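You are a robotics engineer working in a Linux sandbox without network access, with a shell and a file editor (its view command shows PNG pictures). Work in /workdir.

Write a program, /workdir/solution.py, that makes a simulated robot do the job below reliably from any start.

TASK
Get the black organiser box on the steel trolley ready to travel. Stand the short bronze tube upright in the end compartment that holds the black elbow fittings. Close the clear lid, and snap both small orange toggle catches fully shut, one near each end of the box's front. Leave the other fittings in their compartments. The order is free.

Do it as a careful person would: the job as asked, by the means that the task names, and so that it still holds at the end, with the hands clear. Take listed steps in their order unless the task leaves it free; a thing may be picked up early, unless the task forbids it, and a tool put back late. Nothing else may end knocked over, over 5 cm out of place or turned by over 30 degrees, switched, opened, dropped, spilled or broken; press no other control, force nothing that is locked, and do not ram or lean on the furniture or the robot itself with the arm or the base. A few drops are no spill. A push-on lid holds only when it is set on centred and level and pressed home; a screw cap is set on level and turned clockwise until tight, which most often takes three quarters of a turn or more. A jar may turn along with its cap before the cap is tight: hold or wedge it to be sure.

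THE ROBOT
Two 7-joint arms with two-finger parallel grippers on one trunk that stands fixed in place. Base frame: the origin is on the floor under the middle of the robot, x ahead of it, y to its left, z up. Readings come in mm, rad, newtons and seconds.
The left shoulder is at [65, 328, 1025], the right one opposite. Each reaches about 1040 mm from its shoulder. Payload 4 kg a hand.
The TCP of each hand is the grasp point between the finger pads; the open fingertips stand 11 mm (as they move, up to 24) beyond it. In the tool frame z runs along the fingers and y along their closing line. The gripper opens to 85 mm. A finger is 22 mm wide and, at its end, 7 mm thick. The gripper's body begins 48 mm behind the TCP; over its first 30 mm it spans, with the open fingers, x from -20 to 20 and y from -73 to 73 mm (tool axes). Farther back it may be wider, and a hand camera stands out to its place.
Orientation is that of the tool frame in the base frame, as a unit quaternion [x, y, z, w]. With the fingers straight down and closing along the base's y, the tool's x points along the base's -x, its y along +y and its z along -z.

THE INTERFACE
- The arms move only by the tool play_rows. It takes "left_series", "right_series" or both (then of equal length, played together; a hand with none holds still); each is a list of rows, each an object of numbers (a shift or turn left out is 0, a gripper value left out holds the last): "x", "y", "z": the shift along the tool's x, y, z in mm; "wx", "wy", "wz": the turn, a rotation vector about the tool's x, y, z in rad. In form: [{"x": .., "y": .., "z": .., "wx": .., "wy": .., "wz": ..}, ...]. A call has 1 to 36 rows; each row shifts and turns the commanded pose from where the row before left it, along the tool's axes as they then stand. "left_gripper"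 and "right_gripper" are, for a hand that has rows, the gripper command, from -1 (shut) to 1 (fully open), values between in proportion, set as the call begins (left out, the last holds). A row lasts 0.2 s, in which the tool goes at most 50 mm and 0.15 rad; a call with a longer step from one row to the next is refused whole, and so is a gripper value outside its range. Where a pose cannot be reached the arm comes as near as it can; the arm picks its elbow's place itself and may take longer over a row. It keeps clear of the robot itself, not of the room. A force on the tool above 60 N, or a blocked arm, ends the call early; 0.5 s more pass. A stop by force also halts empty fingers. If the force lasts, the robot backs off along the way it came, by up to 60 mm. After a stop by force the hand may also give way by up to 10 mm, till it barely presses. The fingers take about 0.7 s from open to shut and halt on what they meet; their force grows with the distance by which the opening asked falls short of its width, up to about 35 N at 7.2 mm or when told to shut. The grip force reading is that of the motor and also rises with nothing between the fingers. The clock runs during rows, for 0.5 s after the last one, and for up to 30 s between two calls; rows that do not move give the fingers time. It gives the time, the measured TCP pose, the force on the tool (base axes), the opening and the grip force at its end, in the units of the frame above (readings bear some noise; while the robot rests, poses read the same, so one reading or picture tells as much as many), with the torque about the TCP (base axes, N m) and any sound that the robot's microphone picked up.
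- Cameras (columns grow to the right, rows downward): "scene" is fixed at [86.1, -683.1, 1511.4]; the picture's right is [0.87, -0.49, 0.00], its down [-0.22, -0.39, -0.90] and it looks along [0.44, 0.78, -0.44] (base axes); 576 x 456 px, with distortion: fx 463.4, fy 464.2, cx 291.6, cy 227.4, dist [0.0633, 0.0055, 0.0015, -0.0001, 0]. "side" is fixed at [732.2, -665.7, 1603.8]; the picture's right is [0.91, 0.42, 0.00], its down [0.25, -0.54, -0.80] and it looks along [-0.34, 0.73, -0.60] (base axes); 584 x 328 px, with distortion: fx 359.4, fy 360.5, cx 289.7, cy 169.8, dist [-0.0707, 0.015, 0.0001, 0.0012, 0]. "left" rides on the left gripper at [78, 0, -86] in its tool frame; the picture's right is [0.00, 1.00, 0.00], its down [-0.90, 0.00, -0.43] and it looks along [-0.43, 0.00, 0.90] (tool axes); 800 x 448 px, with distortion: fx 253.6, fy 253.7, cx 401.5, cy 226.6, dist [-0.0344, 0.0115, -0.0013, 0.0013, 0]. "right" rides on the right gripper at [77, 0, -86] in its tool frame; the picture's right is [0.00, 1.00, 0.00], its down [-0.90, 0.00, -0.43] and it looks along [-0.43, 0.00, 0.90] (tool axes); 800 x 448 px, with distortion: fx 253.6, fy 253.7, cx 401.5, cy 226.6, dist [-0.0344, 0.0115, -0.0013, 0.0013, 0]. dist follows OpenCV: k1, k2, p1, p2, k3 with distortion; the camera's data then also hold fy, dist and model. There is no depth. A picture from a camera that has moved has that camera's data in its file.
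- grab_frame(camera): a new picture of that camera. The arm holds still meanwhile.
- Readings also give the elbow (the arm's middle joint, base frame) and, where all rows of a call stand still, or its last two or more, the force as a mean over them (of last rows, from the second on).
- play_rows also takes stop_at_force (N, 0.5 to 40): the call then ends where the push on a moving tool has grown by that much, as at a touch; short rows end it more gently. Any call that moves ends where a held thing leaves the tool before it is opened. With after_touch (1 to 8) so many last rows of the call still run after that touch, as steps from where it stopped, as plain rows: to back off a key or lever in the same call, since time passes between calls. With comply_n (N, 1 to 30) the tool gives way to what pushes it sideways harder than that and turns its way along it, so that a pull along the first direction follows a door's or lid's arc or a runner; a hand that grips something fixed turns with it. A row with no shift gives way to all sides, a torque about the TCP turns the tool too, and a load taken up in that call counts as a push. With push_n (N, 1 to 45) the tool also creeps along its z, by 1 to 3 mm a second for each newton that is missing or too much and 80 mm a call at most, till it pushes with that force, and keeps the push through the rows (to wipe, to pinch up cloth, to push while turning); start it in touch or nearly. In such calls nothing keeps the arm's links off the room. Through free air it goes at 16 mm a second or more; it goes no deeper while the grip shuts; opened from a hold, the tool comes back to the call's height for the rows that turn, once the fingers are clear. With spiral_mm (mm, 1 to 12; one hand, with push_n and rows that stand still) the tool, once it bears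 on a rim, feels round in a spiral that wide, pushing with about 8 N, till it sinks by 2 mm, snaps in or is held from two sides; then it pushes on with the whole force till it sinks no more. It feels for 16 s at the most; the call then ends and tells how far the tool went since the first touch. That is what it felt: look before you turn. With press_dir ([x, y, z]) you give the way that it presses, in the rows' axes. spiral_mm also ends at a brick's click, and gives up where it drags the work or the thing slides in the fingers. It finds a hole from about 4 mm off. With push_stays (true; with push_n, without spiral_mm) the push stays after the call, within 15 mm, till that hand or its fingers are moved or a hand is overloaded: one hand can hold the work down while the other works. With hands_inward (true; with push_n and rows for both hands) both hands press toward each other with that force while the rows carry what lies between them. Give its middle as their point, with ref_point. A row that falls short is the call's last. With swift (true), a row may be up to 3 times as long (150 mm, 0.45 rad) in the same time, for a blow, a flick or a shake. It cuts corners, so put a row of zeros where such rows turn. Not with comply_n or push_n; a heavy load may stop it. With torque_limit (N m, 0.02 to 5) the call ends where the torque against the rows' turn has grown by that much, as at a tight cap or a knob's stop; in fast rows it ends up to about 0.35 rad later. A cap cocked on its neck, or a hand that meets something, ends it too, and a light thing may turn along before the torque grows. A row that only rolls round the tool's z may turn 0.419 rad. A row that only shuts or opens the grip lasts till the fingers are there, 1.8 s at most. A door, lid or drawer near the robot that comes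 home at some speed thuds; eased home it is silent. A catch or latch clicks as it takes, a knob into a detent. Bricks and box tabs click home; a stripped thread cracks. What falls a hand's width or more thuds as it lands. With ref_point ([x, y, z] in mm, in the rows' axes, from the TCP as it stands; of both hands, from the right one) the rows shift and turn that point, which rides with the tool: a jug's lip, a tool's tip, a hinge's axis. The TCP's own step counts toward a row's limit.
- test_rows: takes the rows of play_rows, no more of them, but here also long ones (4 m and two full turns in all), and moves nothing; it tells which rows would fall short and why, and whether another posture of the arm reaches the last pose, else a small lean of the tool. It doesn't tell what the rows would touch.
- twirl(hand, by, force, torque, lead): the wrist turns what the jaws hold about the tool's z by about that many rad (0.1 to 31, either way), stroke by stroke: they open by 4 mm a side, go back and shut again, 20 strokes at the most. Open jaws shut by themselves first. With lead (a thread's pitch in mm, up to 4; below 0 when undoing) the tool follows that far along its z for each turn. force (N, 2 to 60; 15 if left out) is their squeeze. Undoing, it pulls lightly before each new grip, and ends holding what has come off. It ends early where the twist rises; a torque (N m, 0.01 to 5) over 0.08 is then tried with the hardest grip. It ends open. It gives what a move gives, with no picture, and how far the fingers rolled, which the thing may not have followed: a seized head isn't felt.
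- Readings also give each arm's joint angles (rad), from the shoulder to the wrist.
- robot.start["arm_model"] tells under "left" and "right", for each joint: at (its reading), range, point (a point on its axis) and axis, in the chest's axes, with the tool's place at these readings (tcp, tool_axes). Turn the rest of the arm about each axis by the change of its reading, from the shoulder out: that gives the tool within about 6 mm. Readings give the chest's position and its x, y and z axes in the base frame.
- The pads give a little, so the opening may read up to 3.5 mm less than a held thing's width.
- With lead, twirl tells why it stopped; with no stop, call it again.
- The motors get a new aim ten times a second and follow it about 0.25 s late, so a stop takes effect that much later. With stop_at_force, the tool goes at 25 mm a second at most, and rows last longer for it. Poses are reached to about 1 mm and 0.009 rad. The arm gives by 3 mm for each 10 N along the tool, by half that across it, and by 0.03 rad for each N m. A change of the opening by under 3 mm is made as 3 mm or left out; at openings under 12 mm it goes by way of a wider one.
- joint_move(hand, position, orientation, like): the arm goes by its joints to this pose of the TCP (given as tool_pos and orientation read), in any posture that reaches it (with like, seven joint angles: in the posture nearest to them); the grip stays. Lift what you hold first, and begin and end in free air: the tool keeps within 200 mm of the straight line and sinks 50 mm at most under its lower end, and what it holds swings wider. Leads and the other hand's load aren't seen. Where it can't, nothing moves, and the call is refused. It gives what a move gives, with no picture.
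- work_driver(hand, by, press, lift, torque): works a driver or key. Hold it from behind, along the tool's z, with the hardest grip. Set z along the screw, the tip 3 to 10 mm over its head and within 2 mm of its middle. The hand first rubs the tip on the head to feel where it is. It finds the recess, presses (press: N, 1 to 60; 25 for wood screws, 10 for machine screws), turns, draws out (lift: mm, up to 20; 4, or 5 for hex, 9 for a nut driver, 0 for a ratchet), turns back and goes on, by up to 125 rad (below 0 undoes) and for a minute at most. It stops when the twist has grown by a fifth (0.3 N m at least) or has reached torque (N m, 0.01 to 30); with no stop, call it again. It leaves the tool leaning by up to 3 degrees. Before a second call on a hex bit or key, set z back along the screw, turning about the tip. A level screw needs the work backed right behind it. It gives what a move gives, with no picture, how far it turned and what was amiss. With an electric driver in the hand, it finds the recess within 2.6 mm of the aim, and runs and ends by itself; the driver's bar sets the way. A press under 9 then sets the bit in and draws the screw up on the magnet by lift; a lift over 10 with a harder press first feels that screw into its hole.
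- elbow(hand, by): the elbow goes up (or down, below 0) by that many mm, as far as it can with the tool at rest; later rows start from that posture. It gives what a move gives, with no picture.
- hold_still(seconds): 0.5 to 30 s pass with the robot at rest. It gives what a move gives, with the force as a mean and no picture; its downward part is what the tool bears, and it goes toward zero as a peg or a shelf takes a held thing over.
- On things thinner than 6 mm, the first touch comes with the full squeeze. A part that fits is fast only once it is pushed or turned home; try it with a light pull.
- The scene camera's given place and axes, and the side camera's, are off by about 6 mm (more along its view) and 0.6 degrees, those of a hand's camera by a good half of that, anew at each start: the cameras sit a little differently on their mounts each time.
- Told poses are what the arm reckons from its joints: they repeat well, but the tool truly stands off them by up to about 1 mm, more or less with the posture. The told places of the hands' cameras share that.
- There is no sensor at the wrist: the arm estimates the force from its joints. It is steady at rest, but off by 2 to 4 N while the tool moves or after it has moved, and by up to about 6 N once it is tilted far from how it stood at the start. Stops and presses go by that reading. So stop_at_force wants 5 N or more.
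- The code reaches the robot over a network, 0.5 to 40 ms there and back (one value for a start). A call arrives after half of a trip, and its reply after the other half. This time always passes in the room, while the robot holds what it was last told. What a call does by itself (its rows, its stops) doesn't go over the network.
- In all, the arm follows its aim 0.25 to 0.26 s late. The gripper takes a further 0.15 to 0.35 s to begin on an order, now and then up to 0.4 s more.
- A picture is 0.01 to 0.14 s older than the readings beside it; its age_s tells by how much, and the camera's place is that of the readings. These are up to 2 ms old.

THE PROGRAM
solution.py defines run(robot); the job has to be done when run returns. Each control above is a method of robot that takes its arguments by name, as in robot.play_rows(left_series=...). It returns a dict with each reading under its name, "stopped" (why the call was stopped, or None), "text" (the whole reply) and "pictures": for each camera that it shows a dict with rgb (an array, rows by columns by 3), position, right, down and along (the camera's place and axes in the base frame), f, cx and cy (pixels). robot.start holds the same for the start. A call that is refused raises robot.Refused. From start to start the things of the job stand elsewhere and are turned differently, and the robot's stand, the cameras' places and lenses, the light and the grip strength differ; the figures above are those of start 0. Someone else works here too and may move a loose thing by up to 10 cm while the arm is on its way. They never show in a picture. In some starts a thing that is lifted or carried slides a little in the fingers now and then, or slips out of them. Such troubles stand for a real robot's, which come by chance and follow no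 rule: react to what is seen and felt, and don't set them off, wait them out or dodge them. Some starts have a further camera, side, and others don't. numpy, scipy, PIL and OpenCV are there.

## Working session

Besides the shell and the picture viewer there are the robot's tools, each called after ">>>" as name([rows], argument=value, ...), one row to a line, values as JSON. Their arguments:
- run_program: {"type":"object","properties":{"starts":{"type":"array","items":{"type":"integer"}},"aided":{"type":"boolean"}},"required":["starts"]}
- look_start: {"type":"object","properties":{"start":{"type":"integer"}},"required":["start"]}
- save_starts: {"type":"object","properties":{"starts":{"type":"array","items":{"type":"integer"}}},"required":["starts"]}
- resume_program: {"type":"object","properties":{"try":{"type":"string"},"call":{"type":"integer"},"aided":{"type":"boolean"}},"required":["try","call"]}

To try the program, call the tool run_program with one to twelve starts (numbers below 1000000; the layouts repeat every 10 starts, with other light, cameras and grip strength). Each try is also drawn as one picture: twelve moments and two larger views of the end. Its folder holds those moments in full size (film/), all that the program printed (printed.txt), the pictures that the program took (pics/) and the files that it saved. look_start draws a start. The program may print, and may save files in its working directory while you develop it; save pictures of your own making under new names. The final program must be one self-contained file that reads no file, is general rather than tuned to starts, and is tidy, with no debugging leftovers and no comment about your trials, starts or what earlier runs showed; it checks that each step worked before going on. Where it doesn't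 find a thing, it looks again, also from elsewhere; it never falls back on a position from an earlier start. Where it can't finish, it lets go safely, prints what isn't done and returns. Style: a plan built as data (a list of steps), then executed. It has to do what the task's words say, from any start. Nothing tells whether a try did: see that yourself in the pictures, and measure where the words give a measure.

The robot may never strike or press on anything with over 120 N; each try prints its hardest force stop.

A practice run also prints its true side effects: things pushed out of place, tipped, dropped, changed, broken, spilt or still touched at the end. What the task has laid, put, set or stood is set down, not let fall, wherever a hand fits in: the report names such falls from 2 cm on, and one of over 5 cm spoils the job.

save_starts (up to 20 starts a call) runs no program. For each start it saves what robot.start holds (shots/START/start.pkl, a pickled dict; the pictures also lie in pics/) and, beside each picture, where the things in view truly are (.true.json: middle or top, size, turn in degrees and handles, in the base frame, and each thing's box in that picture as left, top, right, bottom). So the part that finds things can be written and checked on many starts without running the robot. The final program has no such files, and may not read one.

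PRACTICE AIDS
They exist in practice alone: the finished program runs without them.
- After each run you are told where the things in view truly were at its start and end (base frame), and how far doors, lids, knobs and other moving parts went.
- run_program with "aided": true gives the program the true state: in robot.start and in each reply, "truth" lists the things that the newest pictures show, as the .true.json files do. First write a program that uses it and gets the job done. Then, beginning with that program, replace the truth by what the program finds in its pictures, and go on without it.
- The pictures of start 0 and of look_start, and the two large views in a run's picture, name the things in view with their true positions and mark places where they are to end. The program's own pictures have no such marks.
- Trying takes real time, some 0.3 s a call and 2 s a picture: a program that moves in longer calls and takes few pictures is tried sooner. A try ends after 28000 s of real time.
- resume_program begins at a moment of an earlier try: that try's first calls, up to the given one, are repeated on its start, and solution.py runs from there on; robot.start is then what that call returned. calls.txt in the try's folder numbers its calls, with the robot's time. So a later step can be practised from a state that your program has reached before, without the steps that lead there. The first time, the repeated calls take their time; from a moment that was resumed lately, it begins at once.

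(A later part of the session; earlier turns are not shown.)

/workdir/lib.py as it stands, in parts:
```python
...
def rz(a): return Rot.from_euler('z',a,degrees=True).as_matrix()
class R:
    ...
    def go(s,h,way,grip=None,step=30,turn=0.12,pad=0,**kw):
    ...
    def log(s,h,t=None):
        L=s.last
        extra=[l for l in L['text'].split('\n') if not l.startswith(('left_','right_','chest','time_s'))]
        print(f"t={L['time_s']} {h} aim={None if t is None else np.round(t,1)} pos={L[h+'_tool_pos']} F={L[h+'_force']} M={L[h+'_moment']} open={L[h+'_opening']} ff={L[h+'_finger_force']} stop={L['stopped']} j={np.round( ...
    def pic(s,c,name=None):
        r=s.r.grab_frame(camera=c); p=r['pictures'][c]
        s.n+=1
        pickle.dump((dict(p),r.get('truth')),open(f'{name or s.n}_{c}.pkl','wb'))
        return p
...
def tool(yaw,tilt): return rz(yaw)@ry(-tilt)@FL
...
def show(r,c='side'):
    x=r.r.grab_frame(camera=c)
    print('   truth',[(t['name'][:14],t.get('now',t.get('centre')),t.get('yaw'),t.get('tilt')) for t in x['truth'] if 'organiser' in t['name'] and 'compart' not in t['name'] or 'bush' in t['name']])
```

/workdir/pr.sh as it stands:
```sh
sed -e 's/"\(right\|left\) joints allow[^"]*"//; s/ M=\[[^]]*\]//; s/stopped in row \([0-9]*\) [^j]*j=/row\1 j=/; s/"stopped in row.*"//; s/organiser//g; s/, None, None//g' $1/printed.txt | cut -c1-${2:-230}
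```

View /workdir/pics/a.png

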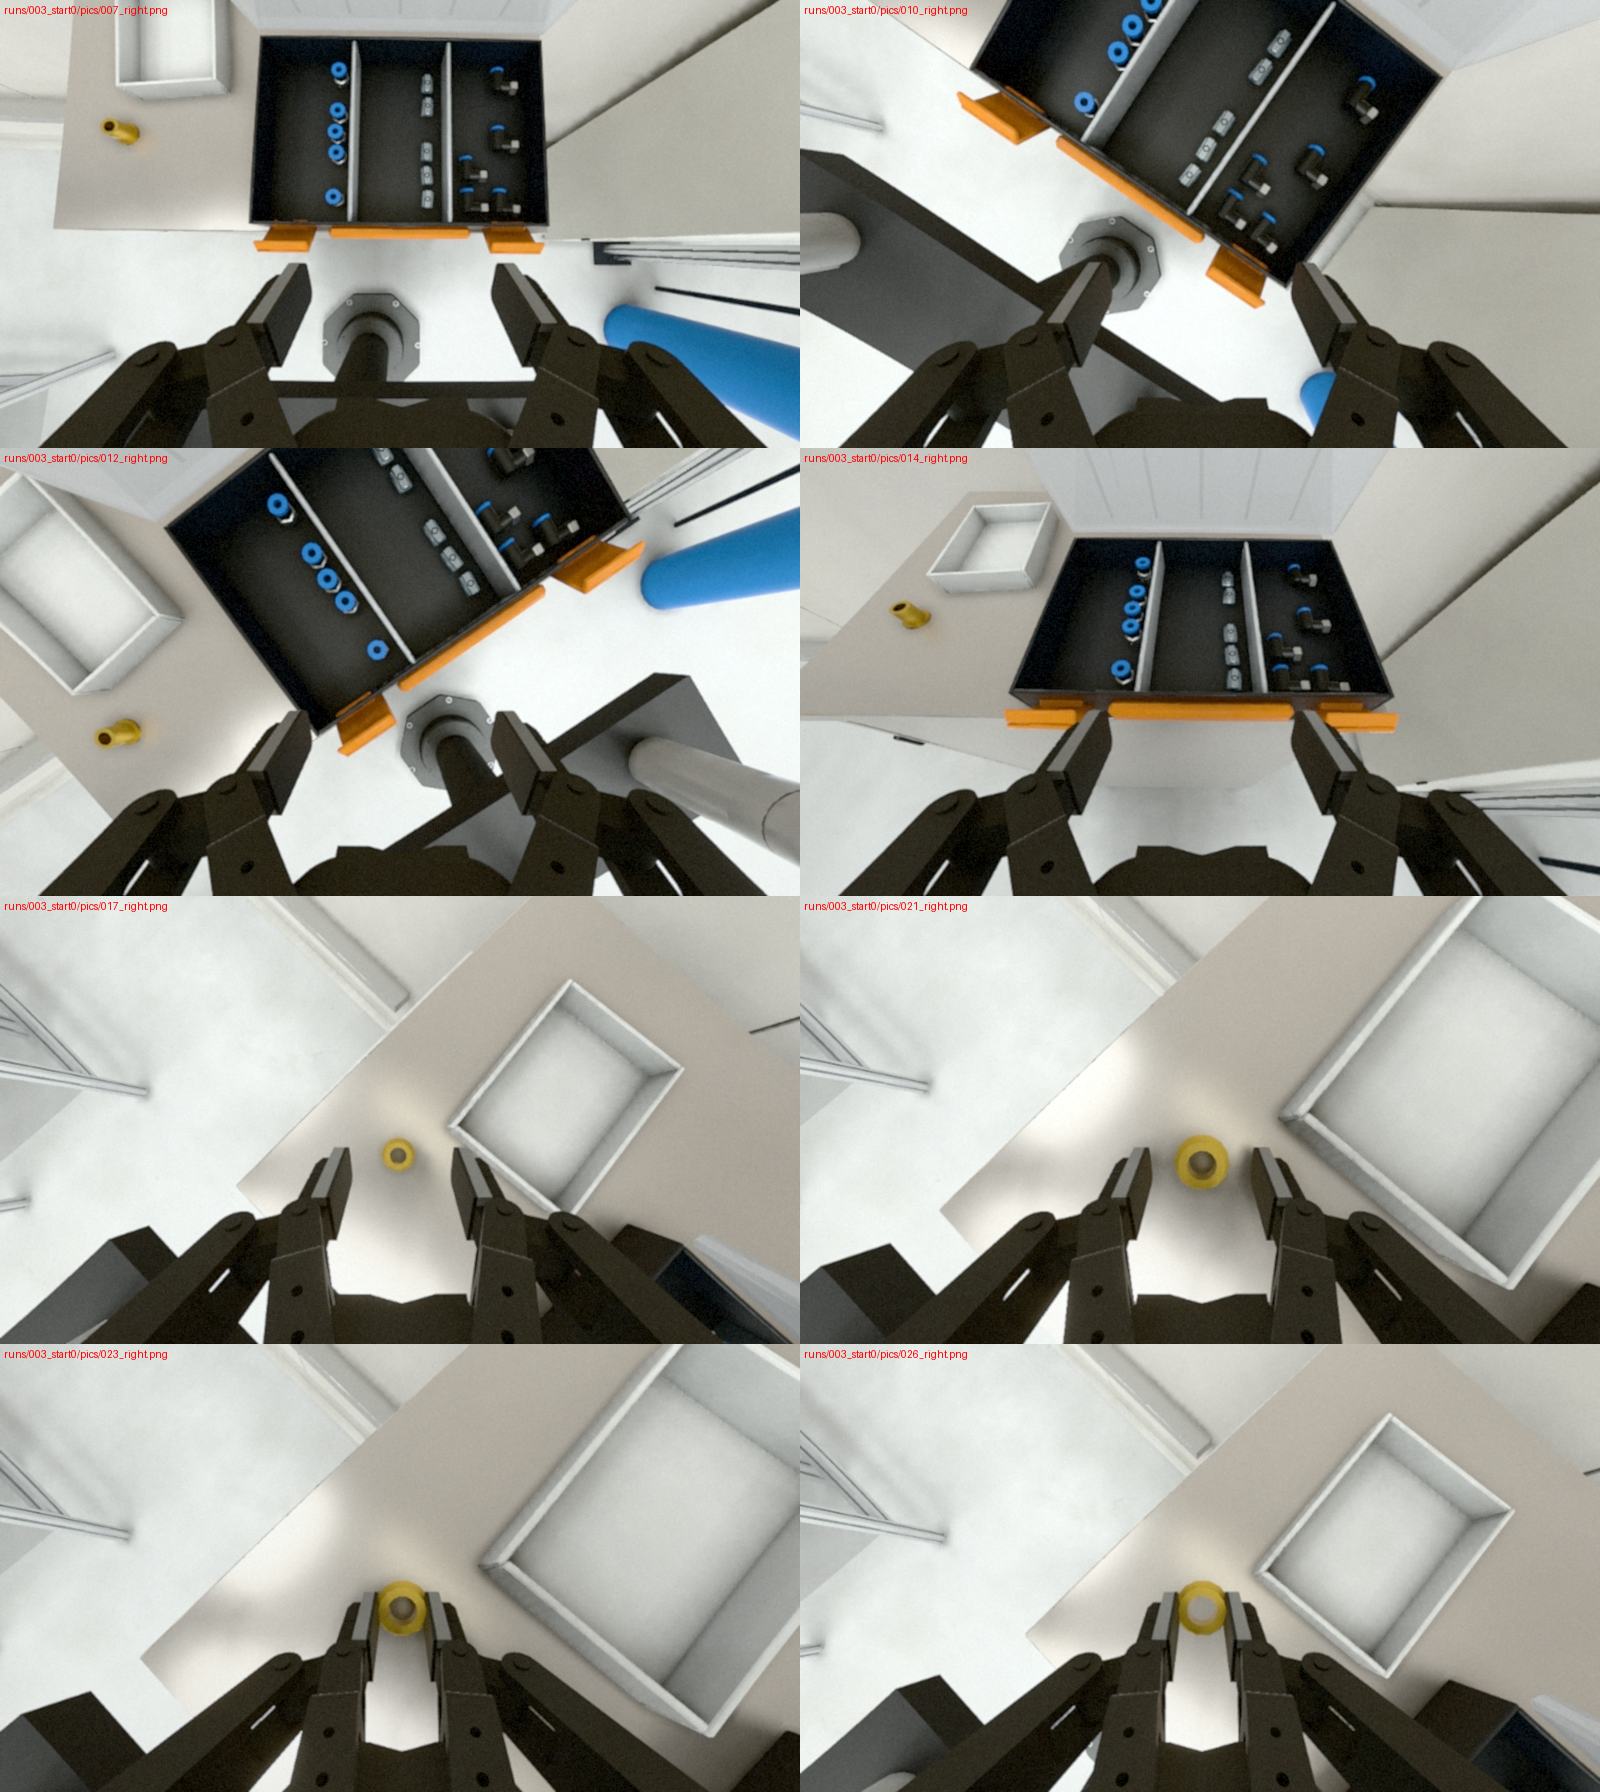

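View /workdir/pics/b.png

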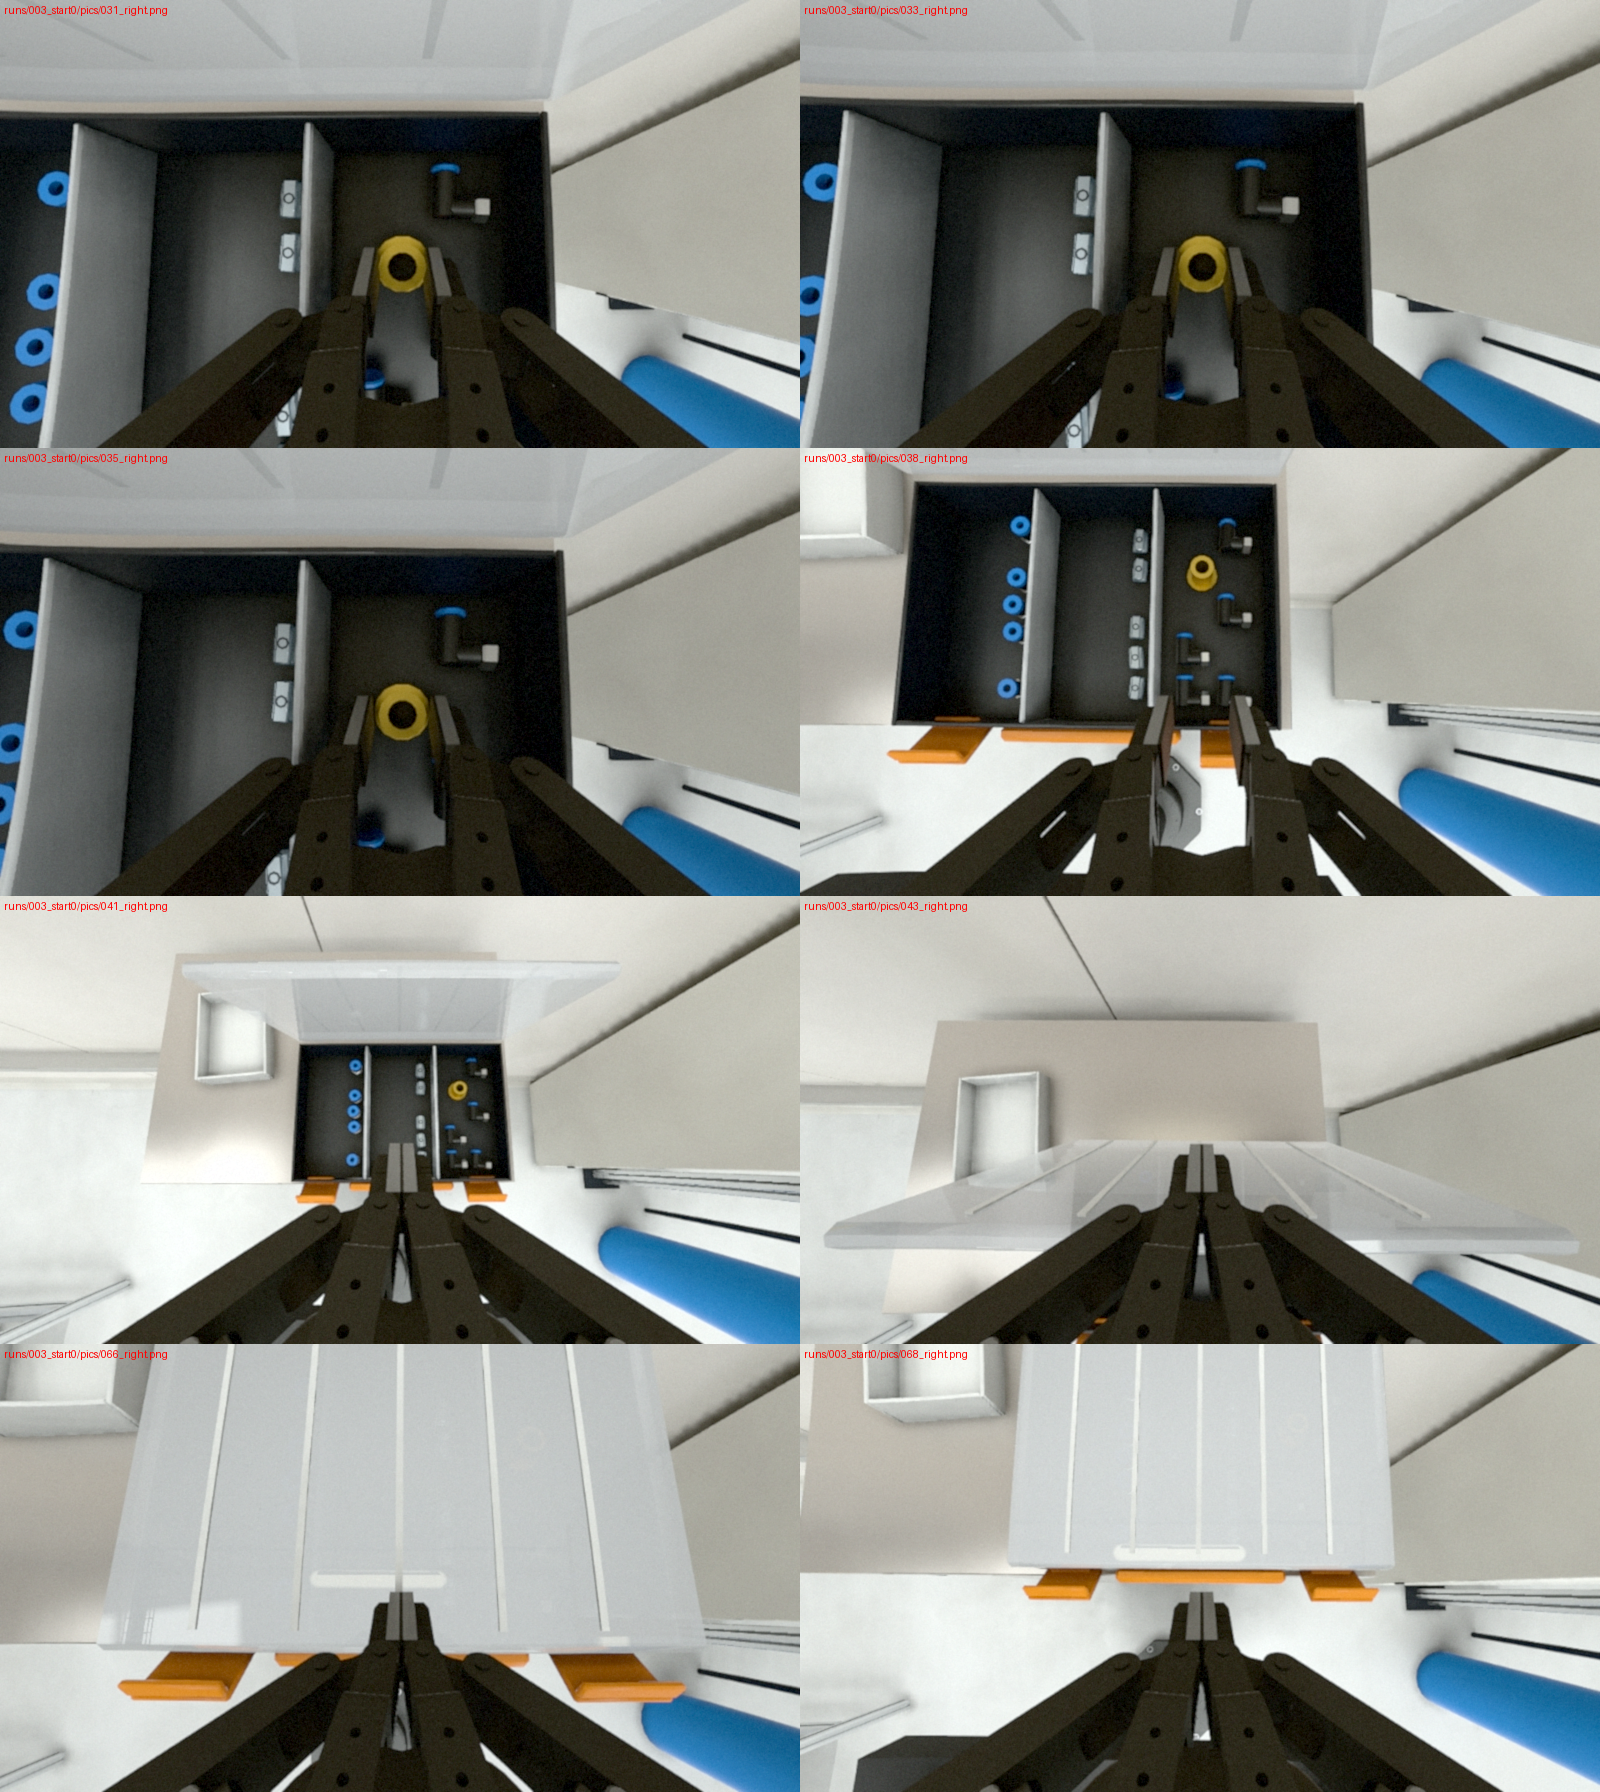

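```bash
cd /workdir; cat > exp3.py <<'E'
def run(robot):
    r=R(robot)
    B=rz(0); yaw=0; O=np.array([586,-120,920.])
    W=lambda *p:O+B@np.array(p,float)
    N=tool(0,0); off=np.array([-11,0,24.3])
    def corner(a):
        a=np.radians(a); return np.array([-106-33*np.sin(a)-12*np.cos(a),30+33*np.cos(a)-12*np.sin(a)])
    def P(a,y,dx=0): c=corner(a); return W(c[0]+dx,y,c[1]-12)+off
    r.go('right',[(P(45,-125,-15)+[0,0,50],N),(P(45,-125,-15),N)]); r.go('right',[(P(45,-125,-6),N)],pad=3); r.pic('right'); show(r)
    for a in (45,38,30,22,15,10,5,0):
        r.go('right',[(P(a,-125),N)],step=2,pad=3); show(r)
    for dx in (2,4,6,8):
        r.go('right',[(P(0,-125,dx),N)],step=2,pad=3); show(r)
    r.go('right',[(P(0,-125,-30),N),(W(-150,0,160),tool(yaw,30))]); r.pic('right'); show(r)
E
cat lib.py exp3.py > solution.py
```

```text
(no output)
```

>>> resume_program(try="runs/003_start0", call=59, aided=true)

```text
start 0: the program ran to its end; ended at 96 s after 31 calls; force stops 0; side effects: none; picture: runs/004_start0/film.png
truly, at the start (base frame, mm): bronze bush middle [595.0, 235.0, 931.0], turned 154.0 degrees; organiser box front compartment top [586.0, -230.0, 924.0], turned 0.0 degrees; organiser box lid middle [675.0, -120.0, 1076.0], turned to 75.0 degrees (shut 0.0, open 100.0); near organiser catch middle [459.0, -245.0, 957.0], turned to 45.0 degrees (shut 0.0, open 70.0); far organiser catch middle [459.0, 5.0, 957.0], turned to 45.0 degrees (shut 0.0, open 70.0); six millimetre elbow fitting middle [507.0, -249.0, 932.0], turned -4.0 degrees; six millimetre elbow fitting middle [508.0, -210.0, 932.0], turned 0.0 degrees; six millimetre elbow fitting middle [548.0, -209.0, 932.0], turned 1.0 degrees; six millimetre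 elbow fitting middle [587.0, -249.0, 932.0], turned 0.0 degrees; slot nut middle [511.0, -154.0, 928.0], turned -5.0 degrees; slot nut middle [541.0, -153.0, 928.0], turned 4.0 degrees; slot nut middle [571.0, -153.0, 928.0], turned 0.0 degrees; organiser box middle [579.0, -120.0, 942.0], turned 0.0 degrees; six millimetre elbow fitting middle [663.0, -251.0, 932.0], turned -2.0 degrees; slot nut middle [630.0, -154.0, 928.0], turned -3.0 degrees; six millimetre push-in fitting middle [509.0, -44.0, 938.0], turned 2.0 degrees
truly, at the end (base frame, mm): bronze bush middle [638.0, -214.0, 935.0], turned 118.0 degrees; organiser box front compartment top [600.0, -228.0, 924.0], turned 2.0 degrees; organiser box lid middle [595.0, -118.0, 973.0], turned to -0.0 degrees (shut 0.0, open 100.0); near organiser catch middle [482.0, -247.0, 968.0], turned to 6.9 degrees (shut 0.0, open 70.0); far organiser catch middle [464.0, 2.0, 957.0], turned to 45.2 degrees (shut 0.0, open 70.0); slot nut middle [522.0, -155.0, 928.0], turned -3.0 degrees; six millimetre push-in fitting middle [516.0, -45.0, 938.0], turned 4.0 degrees; slot nut middle [551.0, -153.0, 928.0], turned 7.0 degrees; six millimetre push-in fitting middle [568.0, -45.0, 938.0], turned 3.0 degrees; organiser box middle [588.0, -118.0, 942.0], turned 2.0 degrees; slot nut middle [582.0, -152.0, 928.0], turned 2.0 degrees; six millimetre elbow fitting middle [521.0, -250.0, 932.0], turned -2.0 degrees; six millimetre push-in fitting middle [593.0, -42.0, 938.0], turned 0.0 degrees; six millimetre push-in fitting middle [618.0, -43.0, 938.0], turned 1.0 degrees; six millimetre elbow fitting middle [600.0, -247.0, 932.0], turned 2.0 degrees; slot nut middle [641.0, -151.0, 928.0], turned -1.0 degrees
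truly, parts that move: organiser box lid turns from 0 (shut) to 100 (open) degrees: 75 at the start, -0 to 75 on the way, -0 at the end; near organiser catch turns from 0 (shut) to 70 (open) degrees: 45 at the start, 6.6 to 45.1 on the way, 6.9 at the end; far organiser catch turns from 0 (shut) to 70 (open) degrees: 45 at the start, 45 to 45.2 on the way, 45.2 at the end
, ('near organiser', 6.6, None, None), ('far organiser ', 45.1, None, None), ('organiser box', [582.0, -119.0, 942.0], 1.0, 0)]
t=88.8 right aim=[ 459.  -245.   995.3] pos=[459.8, -244.8, 996.2] F=[-4.7, 0.8, 2.7] M=[-0.32, -0.17, -0.2] open=0.0 ff=25.0 stop=None j=[0.72, 0.32, 0.69, 1.7, -0.22, 1.2, 0.03] ["right joints allow a turn about the tool's z of: [4.014, -3.316]"]
   truth [('bronze bush', [632.0, -215.0, 935.0], 117.0, 0), ('organiser box ', -0.0, None, None), ('near organiser', 6.6, None, None), ('far organiser ', 45.1, None, None), ('organiser box', [584.0, -119.0, 942.0], 1.0, 0)]
t=90.1 right aim=[ 461.  -245.   995.3] pos=[461.3, -245.1, 995.8] F=[-4.8, 2.6, 2.7] M=[-0.43, -0.2, -0.2] open=0.0 ff=24.7 stop=None j=[0.72, 0.33, 0.69, 1.7, -0.22, 1.2, 0.04] ["right joints allow a turn about the tool's z of: [4.014, -3.316]"]
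   truth [('bronze bush', [634.0, -215.0, 935.0], 117.0, 0), ('organiser box ', -0.0, None, None), ('near organiser', 6.6, None, None), ('far organiser ', 45.2, None, None), ('organiser box', [585.0, -118.0, 942.0], 1.0, 0)]
t=91.4 right aim=[ 463.  -245.   995.3] pos=[462.3, -244.9, 994.5] F=[-5.0, 0.4, 2.0] M=[-0.01, -0.23, -0.25] open=0.0 ff=24.6 stop=None j=[0.72, 0.33, 0.69, 1.7, -0.23, 1.19, 0.03] ["right joints allow a turn about the tool's z of: [4.014, -3.316]"]
   truth [('bronze bush', [635.0, -215.0, 935.0], 117.0, 0), ('organiser box ', -0.0, None, None), ('near organiser', 6.6, None, None), ('far organiser ', 45.2, None, None), ('organiser box', [586.0, -118.0, 942.0], 2.0, 0)]
t=93.0 right aim=[ 465.  -245.   995.3] pos=[465.6, -244.8, 994.6] F=[-3.0, -0.5, 0.5] M=[-0.16, -0.15, -0.24] open=0.0 ff=28.6 stop=None j=[0.72, 0.34, 0.69, 1.69, -0.23, 1.19, 0.03] ["right joints allow a turn about the tool's z of: [4.014, -3.316]"]
   truth [('bronze bush', [638.0, -214.0, 935.0], 118.0, 0), ('organiser box ', -0.0, None, None), ('near organiser', 6.7, None, None), ('far organiser ', 45.2, None, None), ('organiser box', [588.0, -118.0, 942.0], 2.0, 0)]
t=95.8 right aim=[ 436. -120. 1080.] pos=[436.2, -120.6, 1080.2] F=[0.9, 2.1, 1.2] M=[-0.21, 0.2, -0.47] open=0.0 ff=28.3 stop=None j=[1.22, 0.0, 0.47, 1.88, 0.44, 0.91, -0.95] ["right joints allow a turn about the tool's z of: [2.094, -4.014]"]
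   truth [('bronze bush', [638.0, -214.0, 935.0], 118.0, 0), ('organiser box ', -0.0, None, None), ('near organiser', 6.9, None, None), ('far organiser ', 45.2, None, None), ('organiser box', [588.0, -118.0, 942.0], 2.0, 0)]
```

```bash
cd /workdir; ls runs; sh pr.sh runs/004_start0 170 | sed 's/ j=.*//; s/(.bronze bush[^)]*), //'; ls runs/004_start0/pics | grep png | tr '\n' ' '
```

```text
002_start0
003_start0
004_start0
t=72.4 right aim=[ 422.2 -245.   977.1] pos=[422.2, -245.3, 977.0] F=[-0.9, 0.8, 1.4] open=0.0 ff=28.0 stop=None
t=73.7 right aim=[ 431.2 -245.   977.1] pos=[430.5, -245.3, 977.3] F=[-1.2, 1.2, 0.9] open=0.0 ff=27.4 stop=None
   truth [(' box ', -0.0), ('near ', 45.1), ('far  ', 45.1), (' box', [579.0, -120.0, 942.0], 0.0, 0)]
t=75.7 right aim=[ 437.2 -245.   977.1] pos=[435.7, -244.8, 977.5] F=[-5.2, -1.6, 2.1] open=0.0 ff=24.7 stop=None
   truth [(' box ', -0.0), ('near ', 44.8), ('far  ', 45.1), (' box', [580.0, -120.0, 942.0], 0.0, 0)]
t=77.4 right aim=[ 439.2 -245.   980.9] pos=[439.4, -245.0, 980.7] F=[-6.3, 0.0, 1.0] open=0.0 ff=24.4 stop=None
   truth [(' box ', -0.0), ('near ', 39.9), ('far  ', 45.1), (' box', [581.0, -119.0, 942.0], 0.0, 0)]
t=79.1 right aim=[ 442.1 -245.   984.9] pos=[442.7, -244.9, 985.3] F=[-4.9, 1.3, 3.0] open=0.0 ff=24.6 stop=None
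   truth [(' box ', -0.0), ('near ', 31.9), ('far  ', 45.1), (' box', [582.0, -119.0, 942.0], 1.0, 0)]
t=80.9 right aim=[ 445.5 -245.   988.4] pos=[447.2, -244.9, 987.8] F=[-1.2, 2.0, 1.5] open=0.0 ff=28.3 stop=None
   truth [(' box ', -0.0), ('near ', 21.7), ('far  ', 45.1), (' box', [582.0, -119.0, 942.0], 1.0, 0)]
t=82.4 right aim=[ 448.9 -245.   991.1] pos=[447.7, -245.4, 990.5] F=[-2.5, 1.2, 2.3] open=0.0 ff=25.0 stop=None
   truth [(' box ', -0.0), ('near ', 21.0), ('far  ', 45.1), (' box', [582.0, -119.0, 942.0], 1.0, 0)]
t=84.2 right aim=[ 451.5 -245.   992.7] pos=[451.7, -244.4, 992.7] F=[-1.5, 1.2, 1.3] open=0.0 ff=27.6 stop=None
   truth [(' box ', -0.0), ('near ', 13.3), ('far  ', 45.1), (' box', [582.0, -119.0, 942.0], 1.0, 0)]
t=85.7 right aim=[ 454.2 -245.   994.1] pos=[454.0, -245.5, 994.0] F=[-1.1, 1.2, -0.2] open=0.0 ff=28.4 stop=None
   truth [(' box ', -0.0), ('near ', 9.3), ('far  ', 45.1), (' box', [582.0, -119.0, 942.0], 1.0, 0)]
t=87.2 right aim=[ 457.  -245.   995.3] pos=[455.7, -245.0, 995.4] F=[-4.1, 0.6, 0.6] open=0.0 ff=25.2 stop=None
   truth [(' box ', -0.0), ('near ', 6.6), ('far  ', 45.1), (' box', [582.0, -119.0, 942.0], 1.0, 0)]
t=88.8 right aim=[ 459.  -245.   995.3] pos=[459.8, -244.8, 996.2] F=[-4.7, 0.8, 2.7] open=0.0 ff=25.0 stop=None
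   truth [(' box ', -0.0), ('near ', 6.6), ('far  ', 45.1), (' box', [584.0, -119.0, 942.0], 1.0, 0)]
t=90.1 right aim=[ 461.  -245.   995.3] pos=[461.3, -245.1, 995.8] F=[-4.8, 2.6, 2.7] open=0.0 ff=24.7 stop=None
   truth [(' box ', -0.0), ('near ', 6.6), ('far  ', 45.2), (' box', [585.0, -118.0, 942.0], 1.0, 0)]
t=91.4 right aim=[ 463.  -245.   995.3] pos=[462.3, -244.9, 994.5] F=[-5.0, 0.4, 2.0] open=0.0 ff=24.6 stop=None
   truth [(' box ', -0.0), ('near ', 6.6), ('far  ', 45.2), (' box', [586.0, -118.0, 942.0], 2.0, 0)]
t=93.0 right aim=[ 465.  -245.   995.3] pos=[465.6, -244.8, 994.6] F=[-3.0, -0.5, 0.5] open=0.0 ff=28.6 stop=None
   truth [(' box ', -0.0), ('near ', 6.7), ('far  ', 45.2), (' box', [588.0, -118.0, 942.0], 2.0, 0)]
t=95.8 right aim=[ 436. -120. 1080.] pos=[436.2, -120.6, 1080.2] F=[0.9, 2.1, 1.2] open=0.0 ff=28.3 stop=None
   truth [(' box ', -0.0), ('near ', 6.9), ('far  ', 45.2), (' box', [588.0, -118.0, 942.0], 2.0, 0)]
070_side.png 073_right.png 074_side.png 077_side.png 079_side.png 081_side.png 084_side.png 086_side.png 088_side.png 090_side.png 093_side.png 095_side.png 097_side.png 099_side.png 102_side.png 104_right.png 105_side.png 
```

```bash
cd /workdir; cat > exp3.py <<'E'
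def run(robot):
    r=R(robot)
    B=rz(0); yaw=0; O=np.array([586,-120,920.])
    W=lambda *p:O+B@np.array(p,float)
    N=tool(0,0); off=np.array([-11,0,24.3])
    def corner(a):
        a=np.radians(a); return np.array([-106-33*np.sin(a)-12*np.cos(a),30+33*np.cos(a)-12*np.sin(a)])
    def P(a,y,dx=0): c=corner(a); return W(c[0]+dx,y,c[1]-12)+off
    for pusher,holder,s in(('right','left',-1),('left','right',1)):
        r.go(pusher,[(W(-200,s*160,150),N)],grip=-1)
        r.go(pusher,[(P(45,s*125,-15)+[0,0,50],N),(P(45,s*125,-15),N)]); r.go(pusher,[(P(45,s*125,-6),N)],pad=3)
        H=tool(s*65,25); hp=W(-30,s*40,60+4.6)-H[:,2]*24.3
        r.go(holder,[(W(-100,-s*150,170),H),(hp+[0,0,40],H),(hp+[0,0,8],H)],grip=-1)
        r.go(holder,[(hp+[0,0,-5],H)],step=2,stop_at_force=6)
        r.go(holder,[],pad=6,push_n=35,push_stays=True,press_dir=(H.T@[0,0,-1.]).tolist()); show(r)
        r.go(pusher,[(P(a,s*125)+[0,0,1.5],N) for a in (45,38,30,22,15,10)],step=3,pad=3); show(r)
        for dx in (-2,0,2,4,6,8,10):
            r.go(pusher,[(P(0,s*125,dx),N)],step=2,pad=3); print('   holder',r.last[holder+'_tool_pos'],r.last[holder+'_force']); show(r)
        r.go(pusher,[(P(0,s*125,-30),N)]); r.pic(pusher); r.pic('scene')
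        r.go(holder,[(hp+[0,0,40],H),(W(-200,-s*160,170),N)]); show(r)
    r.go('left',[([300,480,1130],tool(20,0))])
    r.go('right',[(W(-150,0,160),tool(yaw,30))]); r.pic('right'); show(r)
E
cat lib.py exp3.py > solution.py
```

```text
(no output)
```

>>> resume_program(try="runs/003_start0", call=59, aided=true)

```text
start 0: the program ran to its end; ended at 142 s after 60 calls; force stops 0; side effects: none; picture: runs/005_start0/film.png
truly, at the start (base frame, mm): bronze bush middle [595.0, 235.0, 931.0], turned 154.0 degrees; organiser box front compartment top [586.0, -230.0, 924.0], turned 0.0 degrees; organiser box lid middle [675.0, -120.0, 1076.0], turned to 75.0 degrees (shut 0.0, open 100.0); near organiser catch middle [459.0, -245.0, 957.0], turned to 45.0 degrees (shut 0.0, open 70.0); far organiser catch middle [459.0, 5.0, 957.0], turned to 45.0 degrees (shut 0.0, open 70.0); six millimetre elbow fitting middle [507.0, -249.0, 932.0], turned -4.0 degrees; six millimetre elbow fitting middle [508.0, -210.0, 932.0], turned 0.0 degrees; six millimetre elbow fitting middle [548.0, -209.0, 932.0], turned 1.0 degrees; six millimetre elbow fitting middle [587.0, -249.0, 932.0], turned 0.0 degrees; slot nut middle [511.0, -154.0, 928.0], turned -5.0 degrees; slot nut middle [541.0, -153.0, 928.0], turned 4.0 degrees; slot nut middle [571.0, -153.0, 928.0], turned 0.0 degrees; organiser box middle [579.0, -120.0, 942.0], turned 0.0 degrees; six millimetre elbow fitting middle [663.0, -251.0, 932.0], turned -2.0 degrees; slot nut middle [630.0, -154.0, 928.0], turned -3.0 degrees; six millimetre push-in fitting middle [509.0, -44.0, 938.0], turned 2.0 degrees
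truly, at the end (base frame, mm): organiser box lid middle [584.0, -120.0, 973.0], turned to -0.0 degrees (shut 0.0, open 100.0); near organiser catch middle [465.0, -244.0, 968.0], turned to 7.0 degrees (shut 0.0, open 70.0); far organiser catch middle [469.0, 6.0, 970.0], turned to 0.0 degrees (shut 0.0, open 70.0); organiser box middle [577.0, -120.0, 942.0], turned 0.0 degrees; parts tray middle [726.0, 170.0, 935.0], turned -175.0 degrees
truly, parts that move: organiser box lid turns from 0 (shut) to 100 (open) degrees: 75 at the start, -0 to 75 on the way, -0 at the end; near organiser catch turns from 0 (shut) to 70 (open) degrees: 45 at the start, 4.6 to 45.1 on the way, 7 at the end; far organiser catch turns from 0 (shut) to 70 (open) degrees: 45 at the start, -0 to 45.2 on the way, 0 at the end
363, -3.142]"]
   holder [558.2, -90.0, 1006.3] [5.0, 0.7, 33.4]
   truth [('organiser box ', -0.0, None, None), ('near organiser', 7.0, None, None), ('far organiser ', -0.0, None, None), ('organiser box', [586.0, -119.0, 942.0], 0.0, 0)]
t=129.5 left aim=[465.    5.  995.3] pos=[466.0, 5.4, 996.1] F=[-13.3, 5.1, 2.1] M=[0.11, 0.11, 0.16] open=0.0 ff=24.7 stop=None j=[0.72, 0.53, 0.08, 1.3, -0.04, 1.3, -0.63] ["left joints allow a turn about the tool's z of: [4.363, -3.142]"]
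   holder [560.7, -90.9, 1006.0] [6.0, 0.4, 34.2]
   truth [('organiser box ', -0.0, None, None), ('near organiser', 7.0, None, None), ('far organiser ', -0.0, None, None), ('organiser box', [588.0, -121.0, 942.0], -1.0, 0)]
t=130.9 left aim=[467.    5.  995.3] pos=[465.8, 5.0, 995.7] F=[-14.9, 5.5, 3.1] M=[0.09, 0.0, 0.19] open=0.0 ff=25.5 stop=None j=[0.72, 0.54, 0.09, 1.29, -0.04, 1.31, -0.64] ["left joints allow a turn about the tool's z of: [4.363, -3.142]"]
   holder [560.7, -90.9, 1006.0] [6.3, 0.3, 34.2]
   truth [('organiser box ', -0.0, None, None), ('near organiser', 7.0, None, None), ('far organiser ', -0.0, None, None), ('organiser box', [588.0, -121.0, 942.0], -1.0, 0)]
t=131.8 left aim=[427.    5.  995.3] pos=[434.8, 3.7, 993.3] F=[0.1, 0.2, 0.2] M=[0.25, 0.0, 0.12] open=0.0 ff=28.2 stop=None j=[0.77, 0.48, 0.08, 1.4, -0.03, 1.25, -0.69] ["left joints allow a turn about the tool's z of: [4.538, -3.142]"]
t=135.0 right aim=[ 386. -280. 1090.] pos=[381.9, -278.9, 1073.4] F=[0.0, 0.0, 0.5] M=[0.07, -0.05, -0.15] open=0.0 ff=27.9 stop=None j=[0.96, 0.08, 0.88, 1.72, -0.06, 1.42, -0.06] ["right joints allow a turn about the tool's z of: [4.014, -3.142]"]
   truth [('organiser box ', -0.0, None, None), ('near organiser', 7.0, None, None), ('far organiser ', 0.0, None, None), ('organiser box', [577.0, -120.0, 942.0], 0.0, 0)]
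t=139.2 left aim=[ 300  480 1130] pos=[300.1, 480.4, 1128.5] F=[0.6, -0.6, 0.4] M=[0.15, 0.02, -0.05] open=0.0 ff=27.9 stop=None j=[0.13, -0.11, 0.62, 1.68, 0.06, 1.56, 0.13] ["left joints allow a turn about the tool's z of: [4.014, -3.142]"]
t=141.7 right aim=[ 436. -120. 1080.] pos=[435.9, -120.7, 1080.4] F=[0.8, 3.4, 2.5] M=[-0.27, 0.26, -0.72] open=0.0 ff=28.3 stop=None j=[1.25, 0.0, 0.5, 1.88, 0.44, 0.91, -0.96] ["right joints allow a turn about the tool's z of: [2.094, -4.014]"]
   truth [('organiser box ', -0.0, None, None), ('near organiser', 7.0, None, None), ('far organiser ', 0.0, None, None), ('organiser box', [577.0, -120.0, 942.0], 0.0, 0)]
```

```bash
cd /workdir; sh pr.sh runs/005_start0 260 | sed 's/ j=\[[^]]*\]//; s/(.bronze bush[^)]*), //; s/ open=.*stop=/ /'; ls runs/005_start0/pics | grep png | grep -v side| tr '\n' ' '
```

```text
t=72.2 right aim=[ 386. -280. 1070.] pos=[385.0, -279.7, 1070.2] F=[-1.2, 0.9, 1.1] None []
t=73.7 right aim=[ 422.2 -245.   977.1] pos=[422.9, -245.8, 976.3] F=[-1.1, 1.1, 1.5] None []
t=75.0 right aim=[ 431.2 -245.   977.1] pos=[430.9, -244.8, 977.1] F=[-2.1, -0.6, 1.5] None []
t=80.7 left aim=[ 551.7 -150.7 1014.6] pos=[551.7, -151.0, 1015.2] F=[1.1, 2.5, 3.3] None []
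t=82.6 left aim=[ 551.7 -150.7 1001.6] pos=[551.8, -150.3, 1005.8] F=[-0.4, 4.2, 7.0] None []
t=84.3 left aim=None pos=[551.4, -149.9, 1005.6] F=[-6.6, 11.7, 34.4] None []
   truth [(' box ', -0.0), ('near ', 45.1), ('far  ', 45.1), (' box', [579.0, -120.0, 942.0], 0.0, 0)]
t=88.8 right aim=[ 451.5 -245.   994.2] pos=[451.7, -244.8, 994.1] F=[-1.0, 0.0, 1.7] None []
   truth [(' box ', -0.0), ('near ', 7.0), ('far  ', 45.1), (' box', [579.0, -120.0, 942.0], 0.0, 0)]
t=90.4 right aim=[ 455.  -245.   995.3] pos=[452.5, -245.1, 994.4] F=[-7.3, 1.4, 1.8] None []
   holder [551.6, -150.1, 1005.6] [-5.7, 11.1, 33.8]
   truth [(' box ', -0.0), ('near ', 6.3), ('far  ', 45.1), (' box', [579.0, -120.0, 942.0], 0.0, 0)]
t=92.1 right aim=[ 457.  -245.   995.3] pos=[455.2, -246.4, 995.4] F=[-11.4, -1.2, 3.1] None []
   holder [553.1, -150.7, 1005.4] [-3.2, 7.6, 33.2]
   truth [(' box ', -0.0), ('near ', 5.7), ('far  ', 45.1), (' box', [581.0, -121.0, 942.0], 0.0, 0)]
t=93.8 right aim=[ 459.  -245.   995.3] pos=[457.8, -246.7, 995.9] F=[-15.0, -5.7, 3.7] None []
   holder [554.7, -150.9, 1005.7] [-1.3, 7.4, 33.1]
   truth [(' box ', -0.0), ('near ', 5.2), ('far  ', 45.1), (' box', [582.0, -121.0, 942.0], 1.0, 0)]
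t=95.4 right aim=[ 461.  -245.   995.3] pos=[460.2, -245.8, 995.4] F=[-16.1, -5.6, 5.4] None []
   holder [555.8, -150.8, 1005.4] [0.0, 6.3, 33.7]
   truth [(' box ', -0.0), ('near ', 5.0), ('far  ', 45.2), (' box', [584.0, -121.0, 942.0], 1.0, 0)]
t=96.9 right aim=[ 463.  -245.   995.3] pos=[463.5, -245.3, 995.3] F=[-15.1, -7.3, 3.8] None []
   holder [558.1, -150.4, 1005.4] [2.8, 7.0, 33.7]
   truth [(' box ', -0.0), ('near ', 5.0), ('far  ', 45.2), (' box', [586.0, -120.0, 942.0], 2.0, 0)]
t=98.2 right aim=[ 465.  -245.   995.3] pos=[463.9, -245.0, 995.4] F=[-18.5, -7.9, 3.2] None []
   holder [558.1, -150.4, 1005.4] [3.1, 6.9, 33.6]
   truth [(' box ', -0.0), ('near ', 4.6), ('far  ', 45.2), (' box', [586.0, -120.0, 942.0], 2.0, 0)]
t=99.8 right aim=[ 467.  -245.   995.3] pos=[467.7, -244.7, 995.4] F=[-15.5, -8.2, 4.4] None []
   holder [561.0, -149.4, 1005.5] [7.2, 5.8, 32.7]
   truth [(' box ', -0.0), ('near ', 4.8), ('far  ', 45.2), (' box', [589.0, -119.0, 942.0], 2.0, 0)]
t=100.7 right aim=[ 427.  -245.   995.3] pos=[434.3, -241.9, 994.6] F=[-0.3, -0.2, 0.8] None []
t=103.8 left aim=[ 386.   40. 1090.] pos=[381.6, 38.0, 1070.0] F=[0.3, -1.5, 0.7] None []
   truth [(' box ', -0.0), ('near ', 6.9), ('far  ', 45.2), (' box', [578.0, -118.0, 942.0], 2.0, 0)]
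t=104.6 left aim=[ 386.   40. 1070.] pos=[385.7, 40.8, 1070.1] F=[0.8, -1.2, 1.5] None []
t=106.1 left aim=[422.2   5.  977.1] pos=[422.5, 3.1, 977.3] F=[-0.2, -0.2, 0.5] None []
t=107.4 left aim=[431.2   5.  977.1] pos=[429.6, 5.3, 976.9] F=[-4.3, -0.3, 0.0] None []
t=112.5 right aim=[ 551.7  -89.3 1014.6] pos=[550.6, -88.1, 1014.2] F=[-0.3, 2.5, 0.6] None []
t=114.7 right aim=[ 551.7  -89.3 1001.6] pos=[551.4, -89.1, 1006.7] F=[-1.0, 2.1, 0.3] row7 [, ]
t=116.4 right aim=None pos=[551.0, -89.4, 1006.4] F=[-11.4, -2.7, 34.9] None []
   truth [(' box ', -0.0), ('near ', 7.0), ('far  ', 43.6), (' box', [578.0, -118.0, 942.0], 2.0, 0)]
t=120.1 left aim=[451.5   5.  994.2] pos=[449.8, 4.7, 993.0] F=[-4.0, -0.6, -1.8] None []
   truth [(' box ', -0.0), ('near ', 7.0), ('far  ', 6.1), (' box', [580.0, -118.0, 942.0], 1.0, 0)]
t=121.9 left aim=[455.    5.  995.3] pos=[452.1, 5.2, 993.8] F=[-8.5, 1.5, -0.5] None []
   holder [553.5, -88.9, 1006.1] [-4.1, 0.5, 33.6]
   truth [(' box ', -0.0), ('near ', 7.0), ('far  ', 4.7), (' box', [581.0, -118.0, 942.0], 1.0, 0)]
t=123.6 left aim=[457.    5.  995.3] pos=[456.7, 5.2, 995.5] F=[-9.7, 1.7, -2.3] None [, 'heard: click']
   holder [555.3, -88.9, 1006.2] [-0.7, -0.7, 33.9]
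   truth [(' box ', -0.0), ('near ', 7.0), ('far  ', 1.0), (' box', [583.0, -118.0, 942.0], 1.0, 0)]
t=125.1 left aim=[459.    5.  995.3] pos=[457.2, 5.2, 995.7] F=[-12.5, 3.5, -0.3] None []
   holder [555.3, -88.9, 1006.2] [-0.5, -0.7, 33.8]
   truth [(' box ', -0.0), ('near ', 7.0), ('far  ', 0.3), (' box', [583.0, -118.0, 942.0], 1.0, 0)]
t=126.7 left aim=[461.    5.  995.3] pos=[462.1, 5.2, 996.3] F=[-12.2, 3.3, -0.3] None []
   holder [558.2, -90.0, 1006.3] [4.8, 1.0, 33.5]
   truth [(' box ', -0.0), ('near ', 7.0), ('far  ', -0.0), (' box', [586.0, -119.0, 942.0], 0.0, 0)]
t=128.0 left aim=[463.    5.  995.3] pos=[462.1, 5.2, 996.3] F=[-13.5, 4.9, 1.3] None []
   holder [558.2, -90.0, 1006.3] [5.0, 0.7, 33.4]
   truth [(' box ', -0.0), ('near ', 7.0), ('far  ', -0.0), (' box', [586.0, -119.0, 942.0], 0.0, 0)]
t=129.5 left aim=[465.    5.  995.3] pos=[466.0, 5.4, 996.1] F=[-13.3, 5.1, 2.1] None []
   holder [560.7, -90.9, 1006.0] [6.0, 0.4, 34.2]
   truth [(' box ', -0.0), ('near ', 7.0), ('far  ', -0.0), (' box', [588.0, -121.0, 942.0], -1.0, 0)]
t=130.9 left aim=[467.    5.  995.3] pos=[465.8, 5.0, 995.7] F=[-14.9, 5.5, 3.1] None []
   holder [560.7, -90.9, 1006.0] [6.3, 0.3, 34.2]
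   truth [(' box ', -0.0), ('near ', 7.0), ('far  ', -0.0), (' box', [588.0, -121.0, 942.0], -1.0, 0)]
t=131.8 left aim=[427.    5.  995.3] pos=[434.8, 3.7, 993.3] F=[0.1, 0.2, 0.2] None []
t=135.0 right aim=[ 386. -280. 1090.] pos=[381.9, -278.9, 1073.4] F=[0.0, 0.0, 0.5] None []
   truth [(' box ', -0.0), ('near ', 7.0), ('far  ', 0.0), (' box', [577.0, -120.0, 942.0], 0.0, 0)]
t=139.2 left aim=[ 300  480 1130] pos=[300.1, 480.4, 1128.5] F=[0.6, -0.6, 0.4] None []
t=141.7 right aim=[ 436. -120. 1080.] pos=[435.9, -120.7, 1080.4] F=[0.8, 3.4, 2.5] None []
   truth [(' box ', -0.0), ('near ', 7.0), ('far  ', 0.0), (' box', [577.0, -120.0, 942.0], 0.0, 0)]
100_right.png 101_scene.png 132_left.png 133_scene.png 139_right.png 
```

```bash
cd /workdir; cat > lib2.py <<'E'
class R2(R):
    def __init__(s,robot):
        R.__init__(s,robot); s.cmd={h:R.pose(s,h) for h in('left','right')}
    def pose(s,h): return s.cmd[h]
    def sync(s,h): s.cmd[h]=R.pose(s,h)
    def go(s,h,way,**kw):
        R.go(s,h,way,**kw)
        if s.last['stopped'] or 'out of reach' in s.last['text']: s.sync(h)
        elif way: s.cmd[h]=(np.array(way[-1][0],float),way[-1][1])
    def both(s,aims,n,pad=0,**kw):
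        a={}
        for h,p in aims.items():
            q,M=s.cmd[h]; l=M.T@(p-q)/n
            a[h+'_series']=[dict(x=float(l[0]),y=float(l[1]),z=float(l[2]))]*n+[dict(x=0.)]*pad; s.cmd[h]=(p,M)
        s.last=s.r.play_rows(**a,**kw)
        for h in aims: s.log(h,aims[h])
E
cat > exp3.py <<'E'
def run(robot):
    r=R2(robot)
    B=rz(0); yaw=0; O=np.array([586,-120,920.])
    W=lambda *p:O+B@np.array(p,float)
    def corner(a):
        a=np.radians(a); return np.array([-106-33*np.sin(a)-12*np.cos(a),30+33*np.cos(a)-12*np.sin(a)])
    for holder,pusher,s in(('right','left',-1),('left','right',1)):
        N=tool(s*90,35); off=np.array([-7.5,0,0])-24.3*N[:,2]
        def P(a,y,dx=0): c=corner(a); return W(c[0]+dx,y,c[1]-12)+off
        H=tool(0,20); hp=W(110+4.4+11.7+7,s*125,44)-H[:,2]*24.3
        r.go(holder,[(W(-100,s*200,170),H),(hp+[0,0,50],H),(hp,H)],grip=-1)
        r.go(holder,[(hp+[-6,0,0],H)],step=2); show(r)
        r.go(pusher,[(W(-190,-s*160,150),tool(s*30,25)),(W(-190,0,150),N),(P(45,s*130,-15)+[0,0,50],N),(P(45,s*130,-15),N)],grip=-1); r.go(pusher,[(P(45,s*130,-6),N)],pad=3); show(r)
        r.go(pusher,[(P(a,s*130)+[0,0,1.5],N) for a in (45,38,30,22,15,10)],step=3,pad=3); show(r)
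        for dx in (0,3,6,9,12,15,18):
            r.both({pusher:P(0,s*130,dx),holder:hp+[-6-dx,0,0]},3,pad=3); show(r)
        r.pic('scene'); r.pic(pusher)
        r.both({pusher:P(0,s*130,-4),holder:hp+[-2,0,0]},4); show(r)
        r.both({pusher:P(0,s*130,-30),holder:hp+[10,0,0]},4); show(r)
        r.go(pusher,[(P(0,s*130,-30)+[0,0,80],N),(W(-190,0,150),N),(W(-200,-s*260,170),tool(0,20))])
        r.go(holder,[(hp+[10,0,60],H),(W(-200,s*260,170),H)]); show(r)
    r.go('right',[(W(-150,0,160),tool(yaw,30))]); r.pic('right'); show(r)
E
cat lib.py lib2.py exp3.py > solution.py
```

```text
(no output)
```

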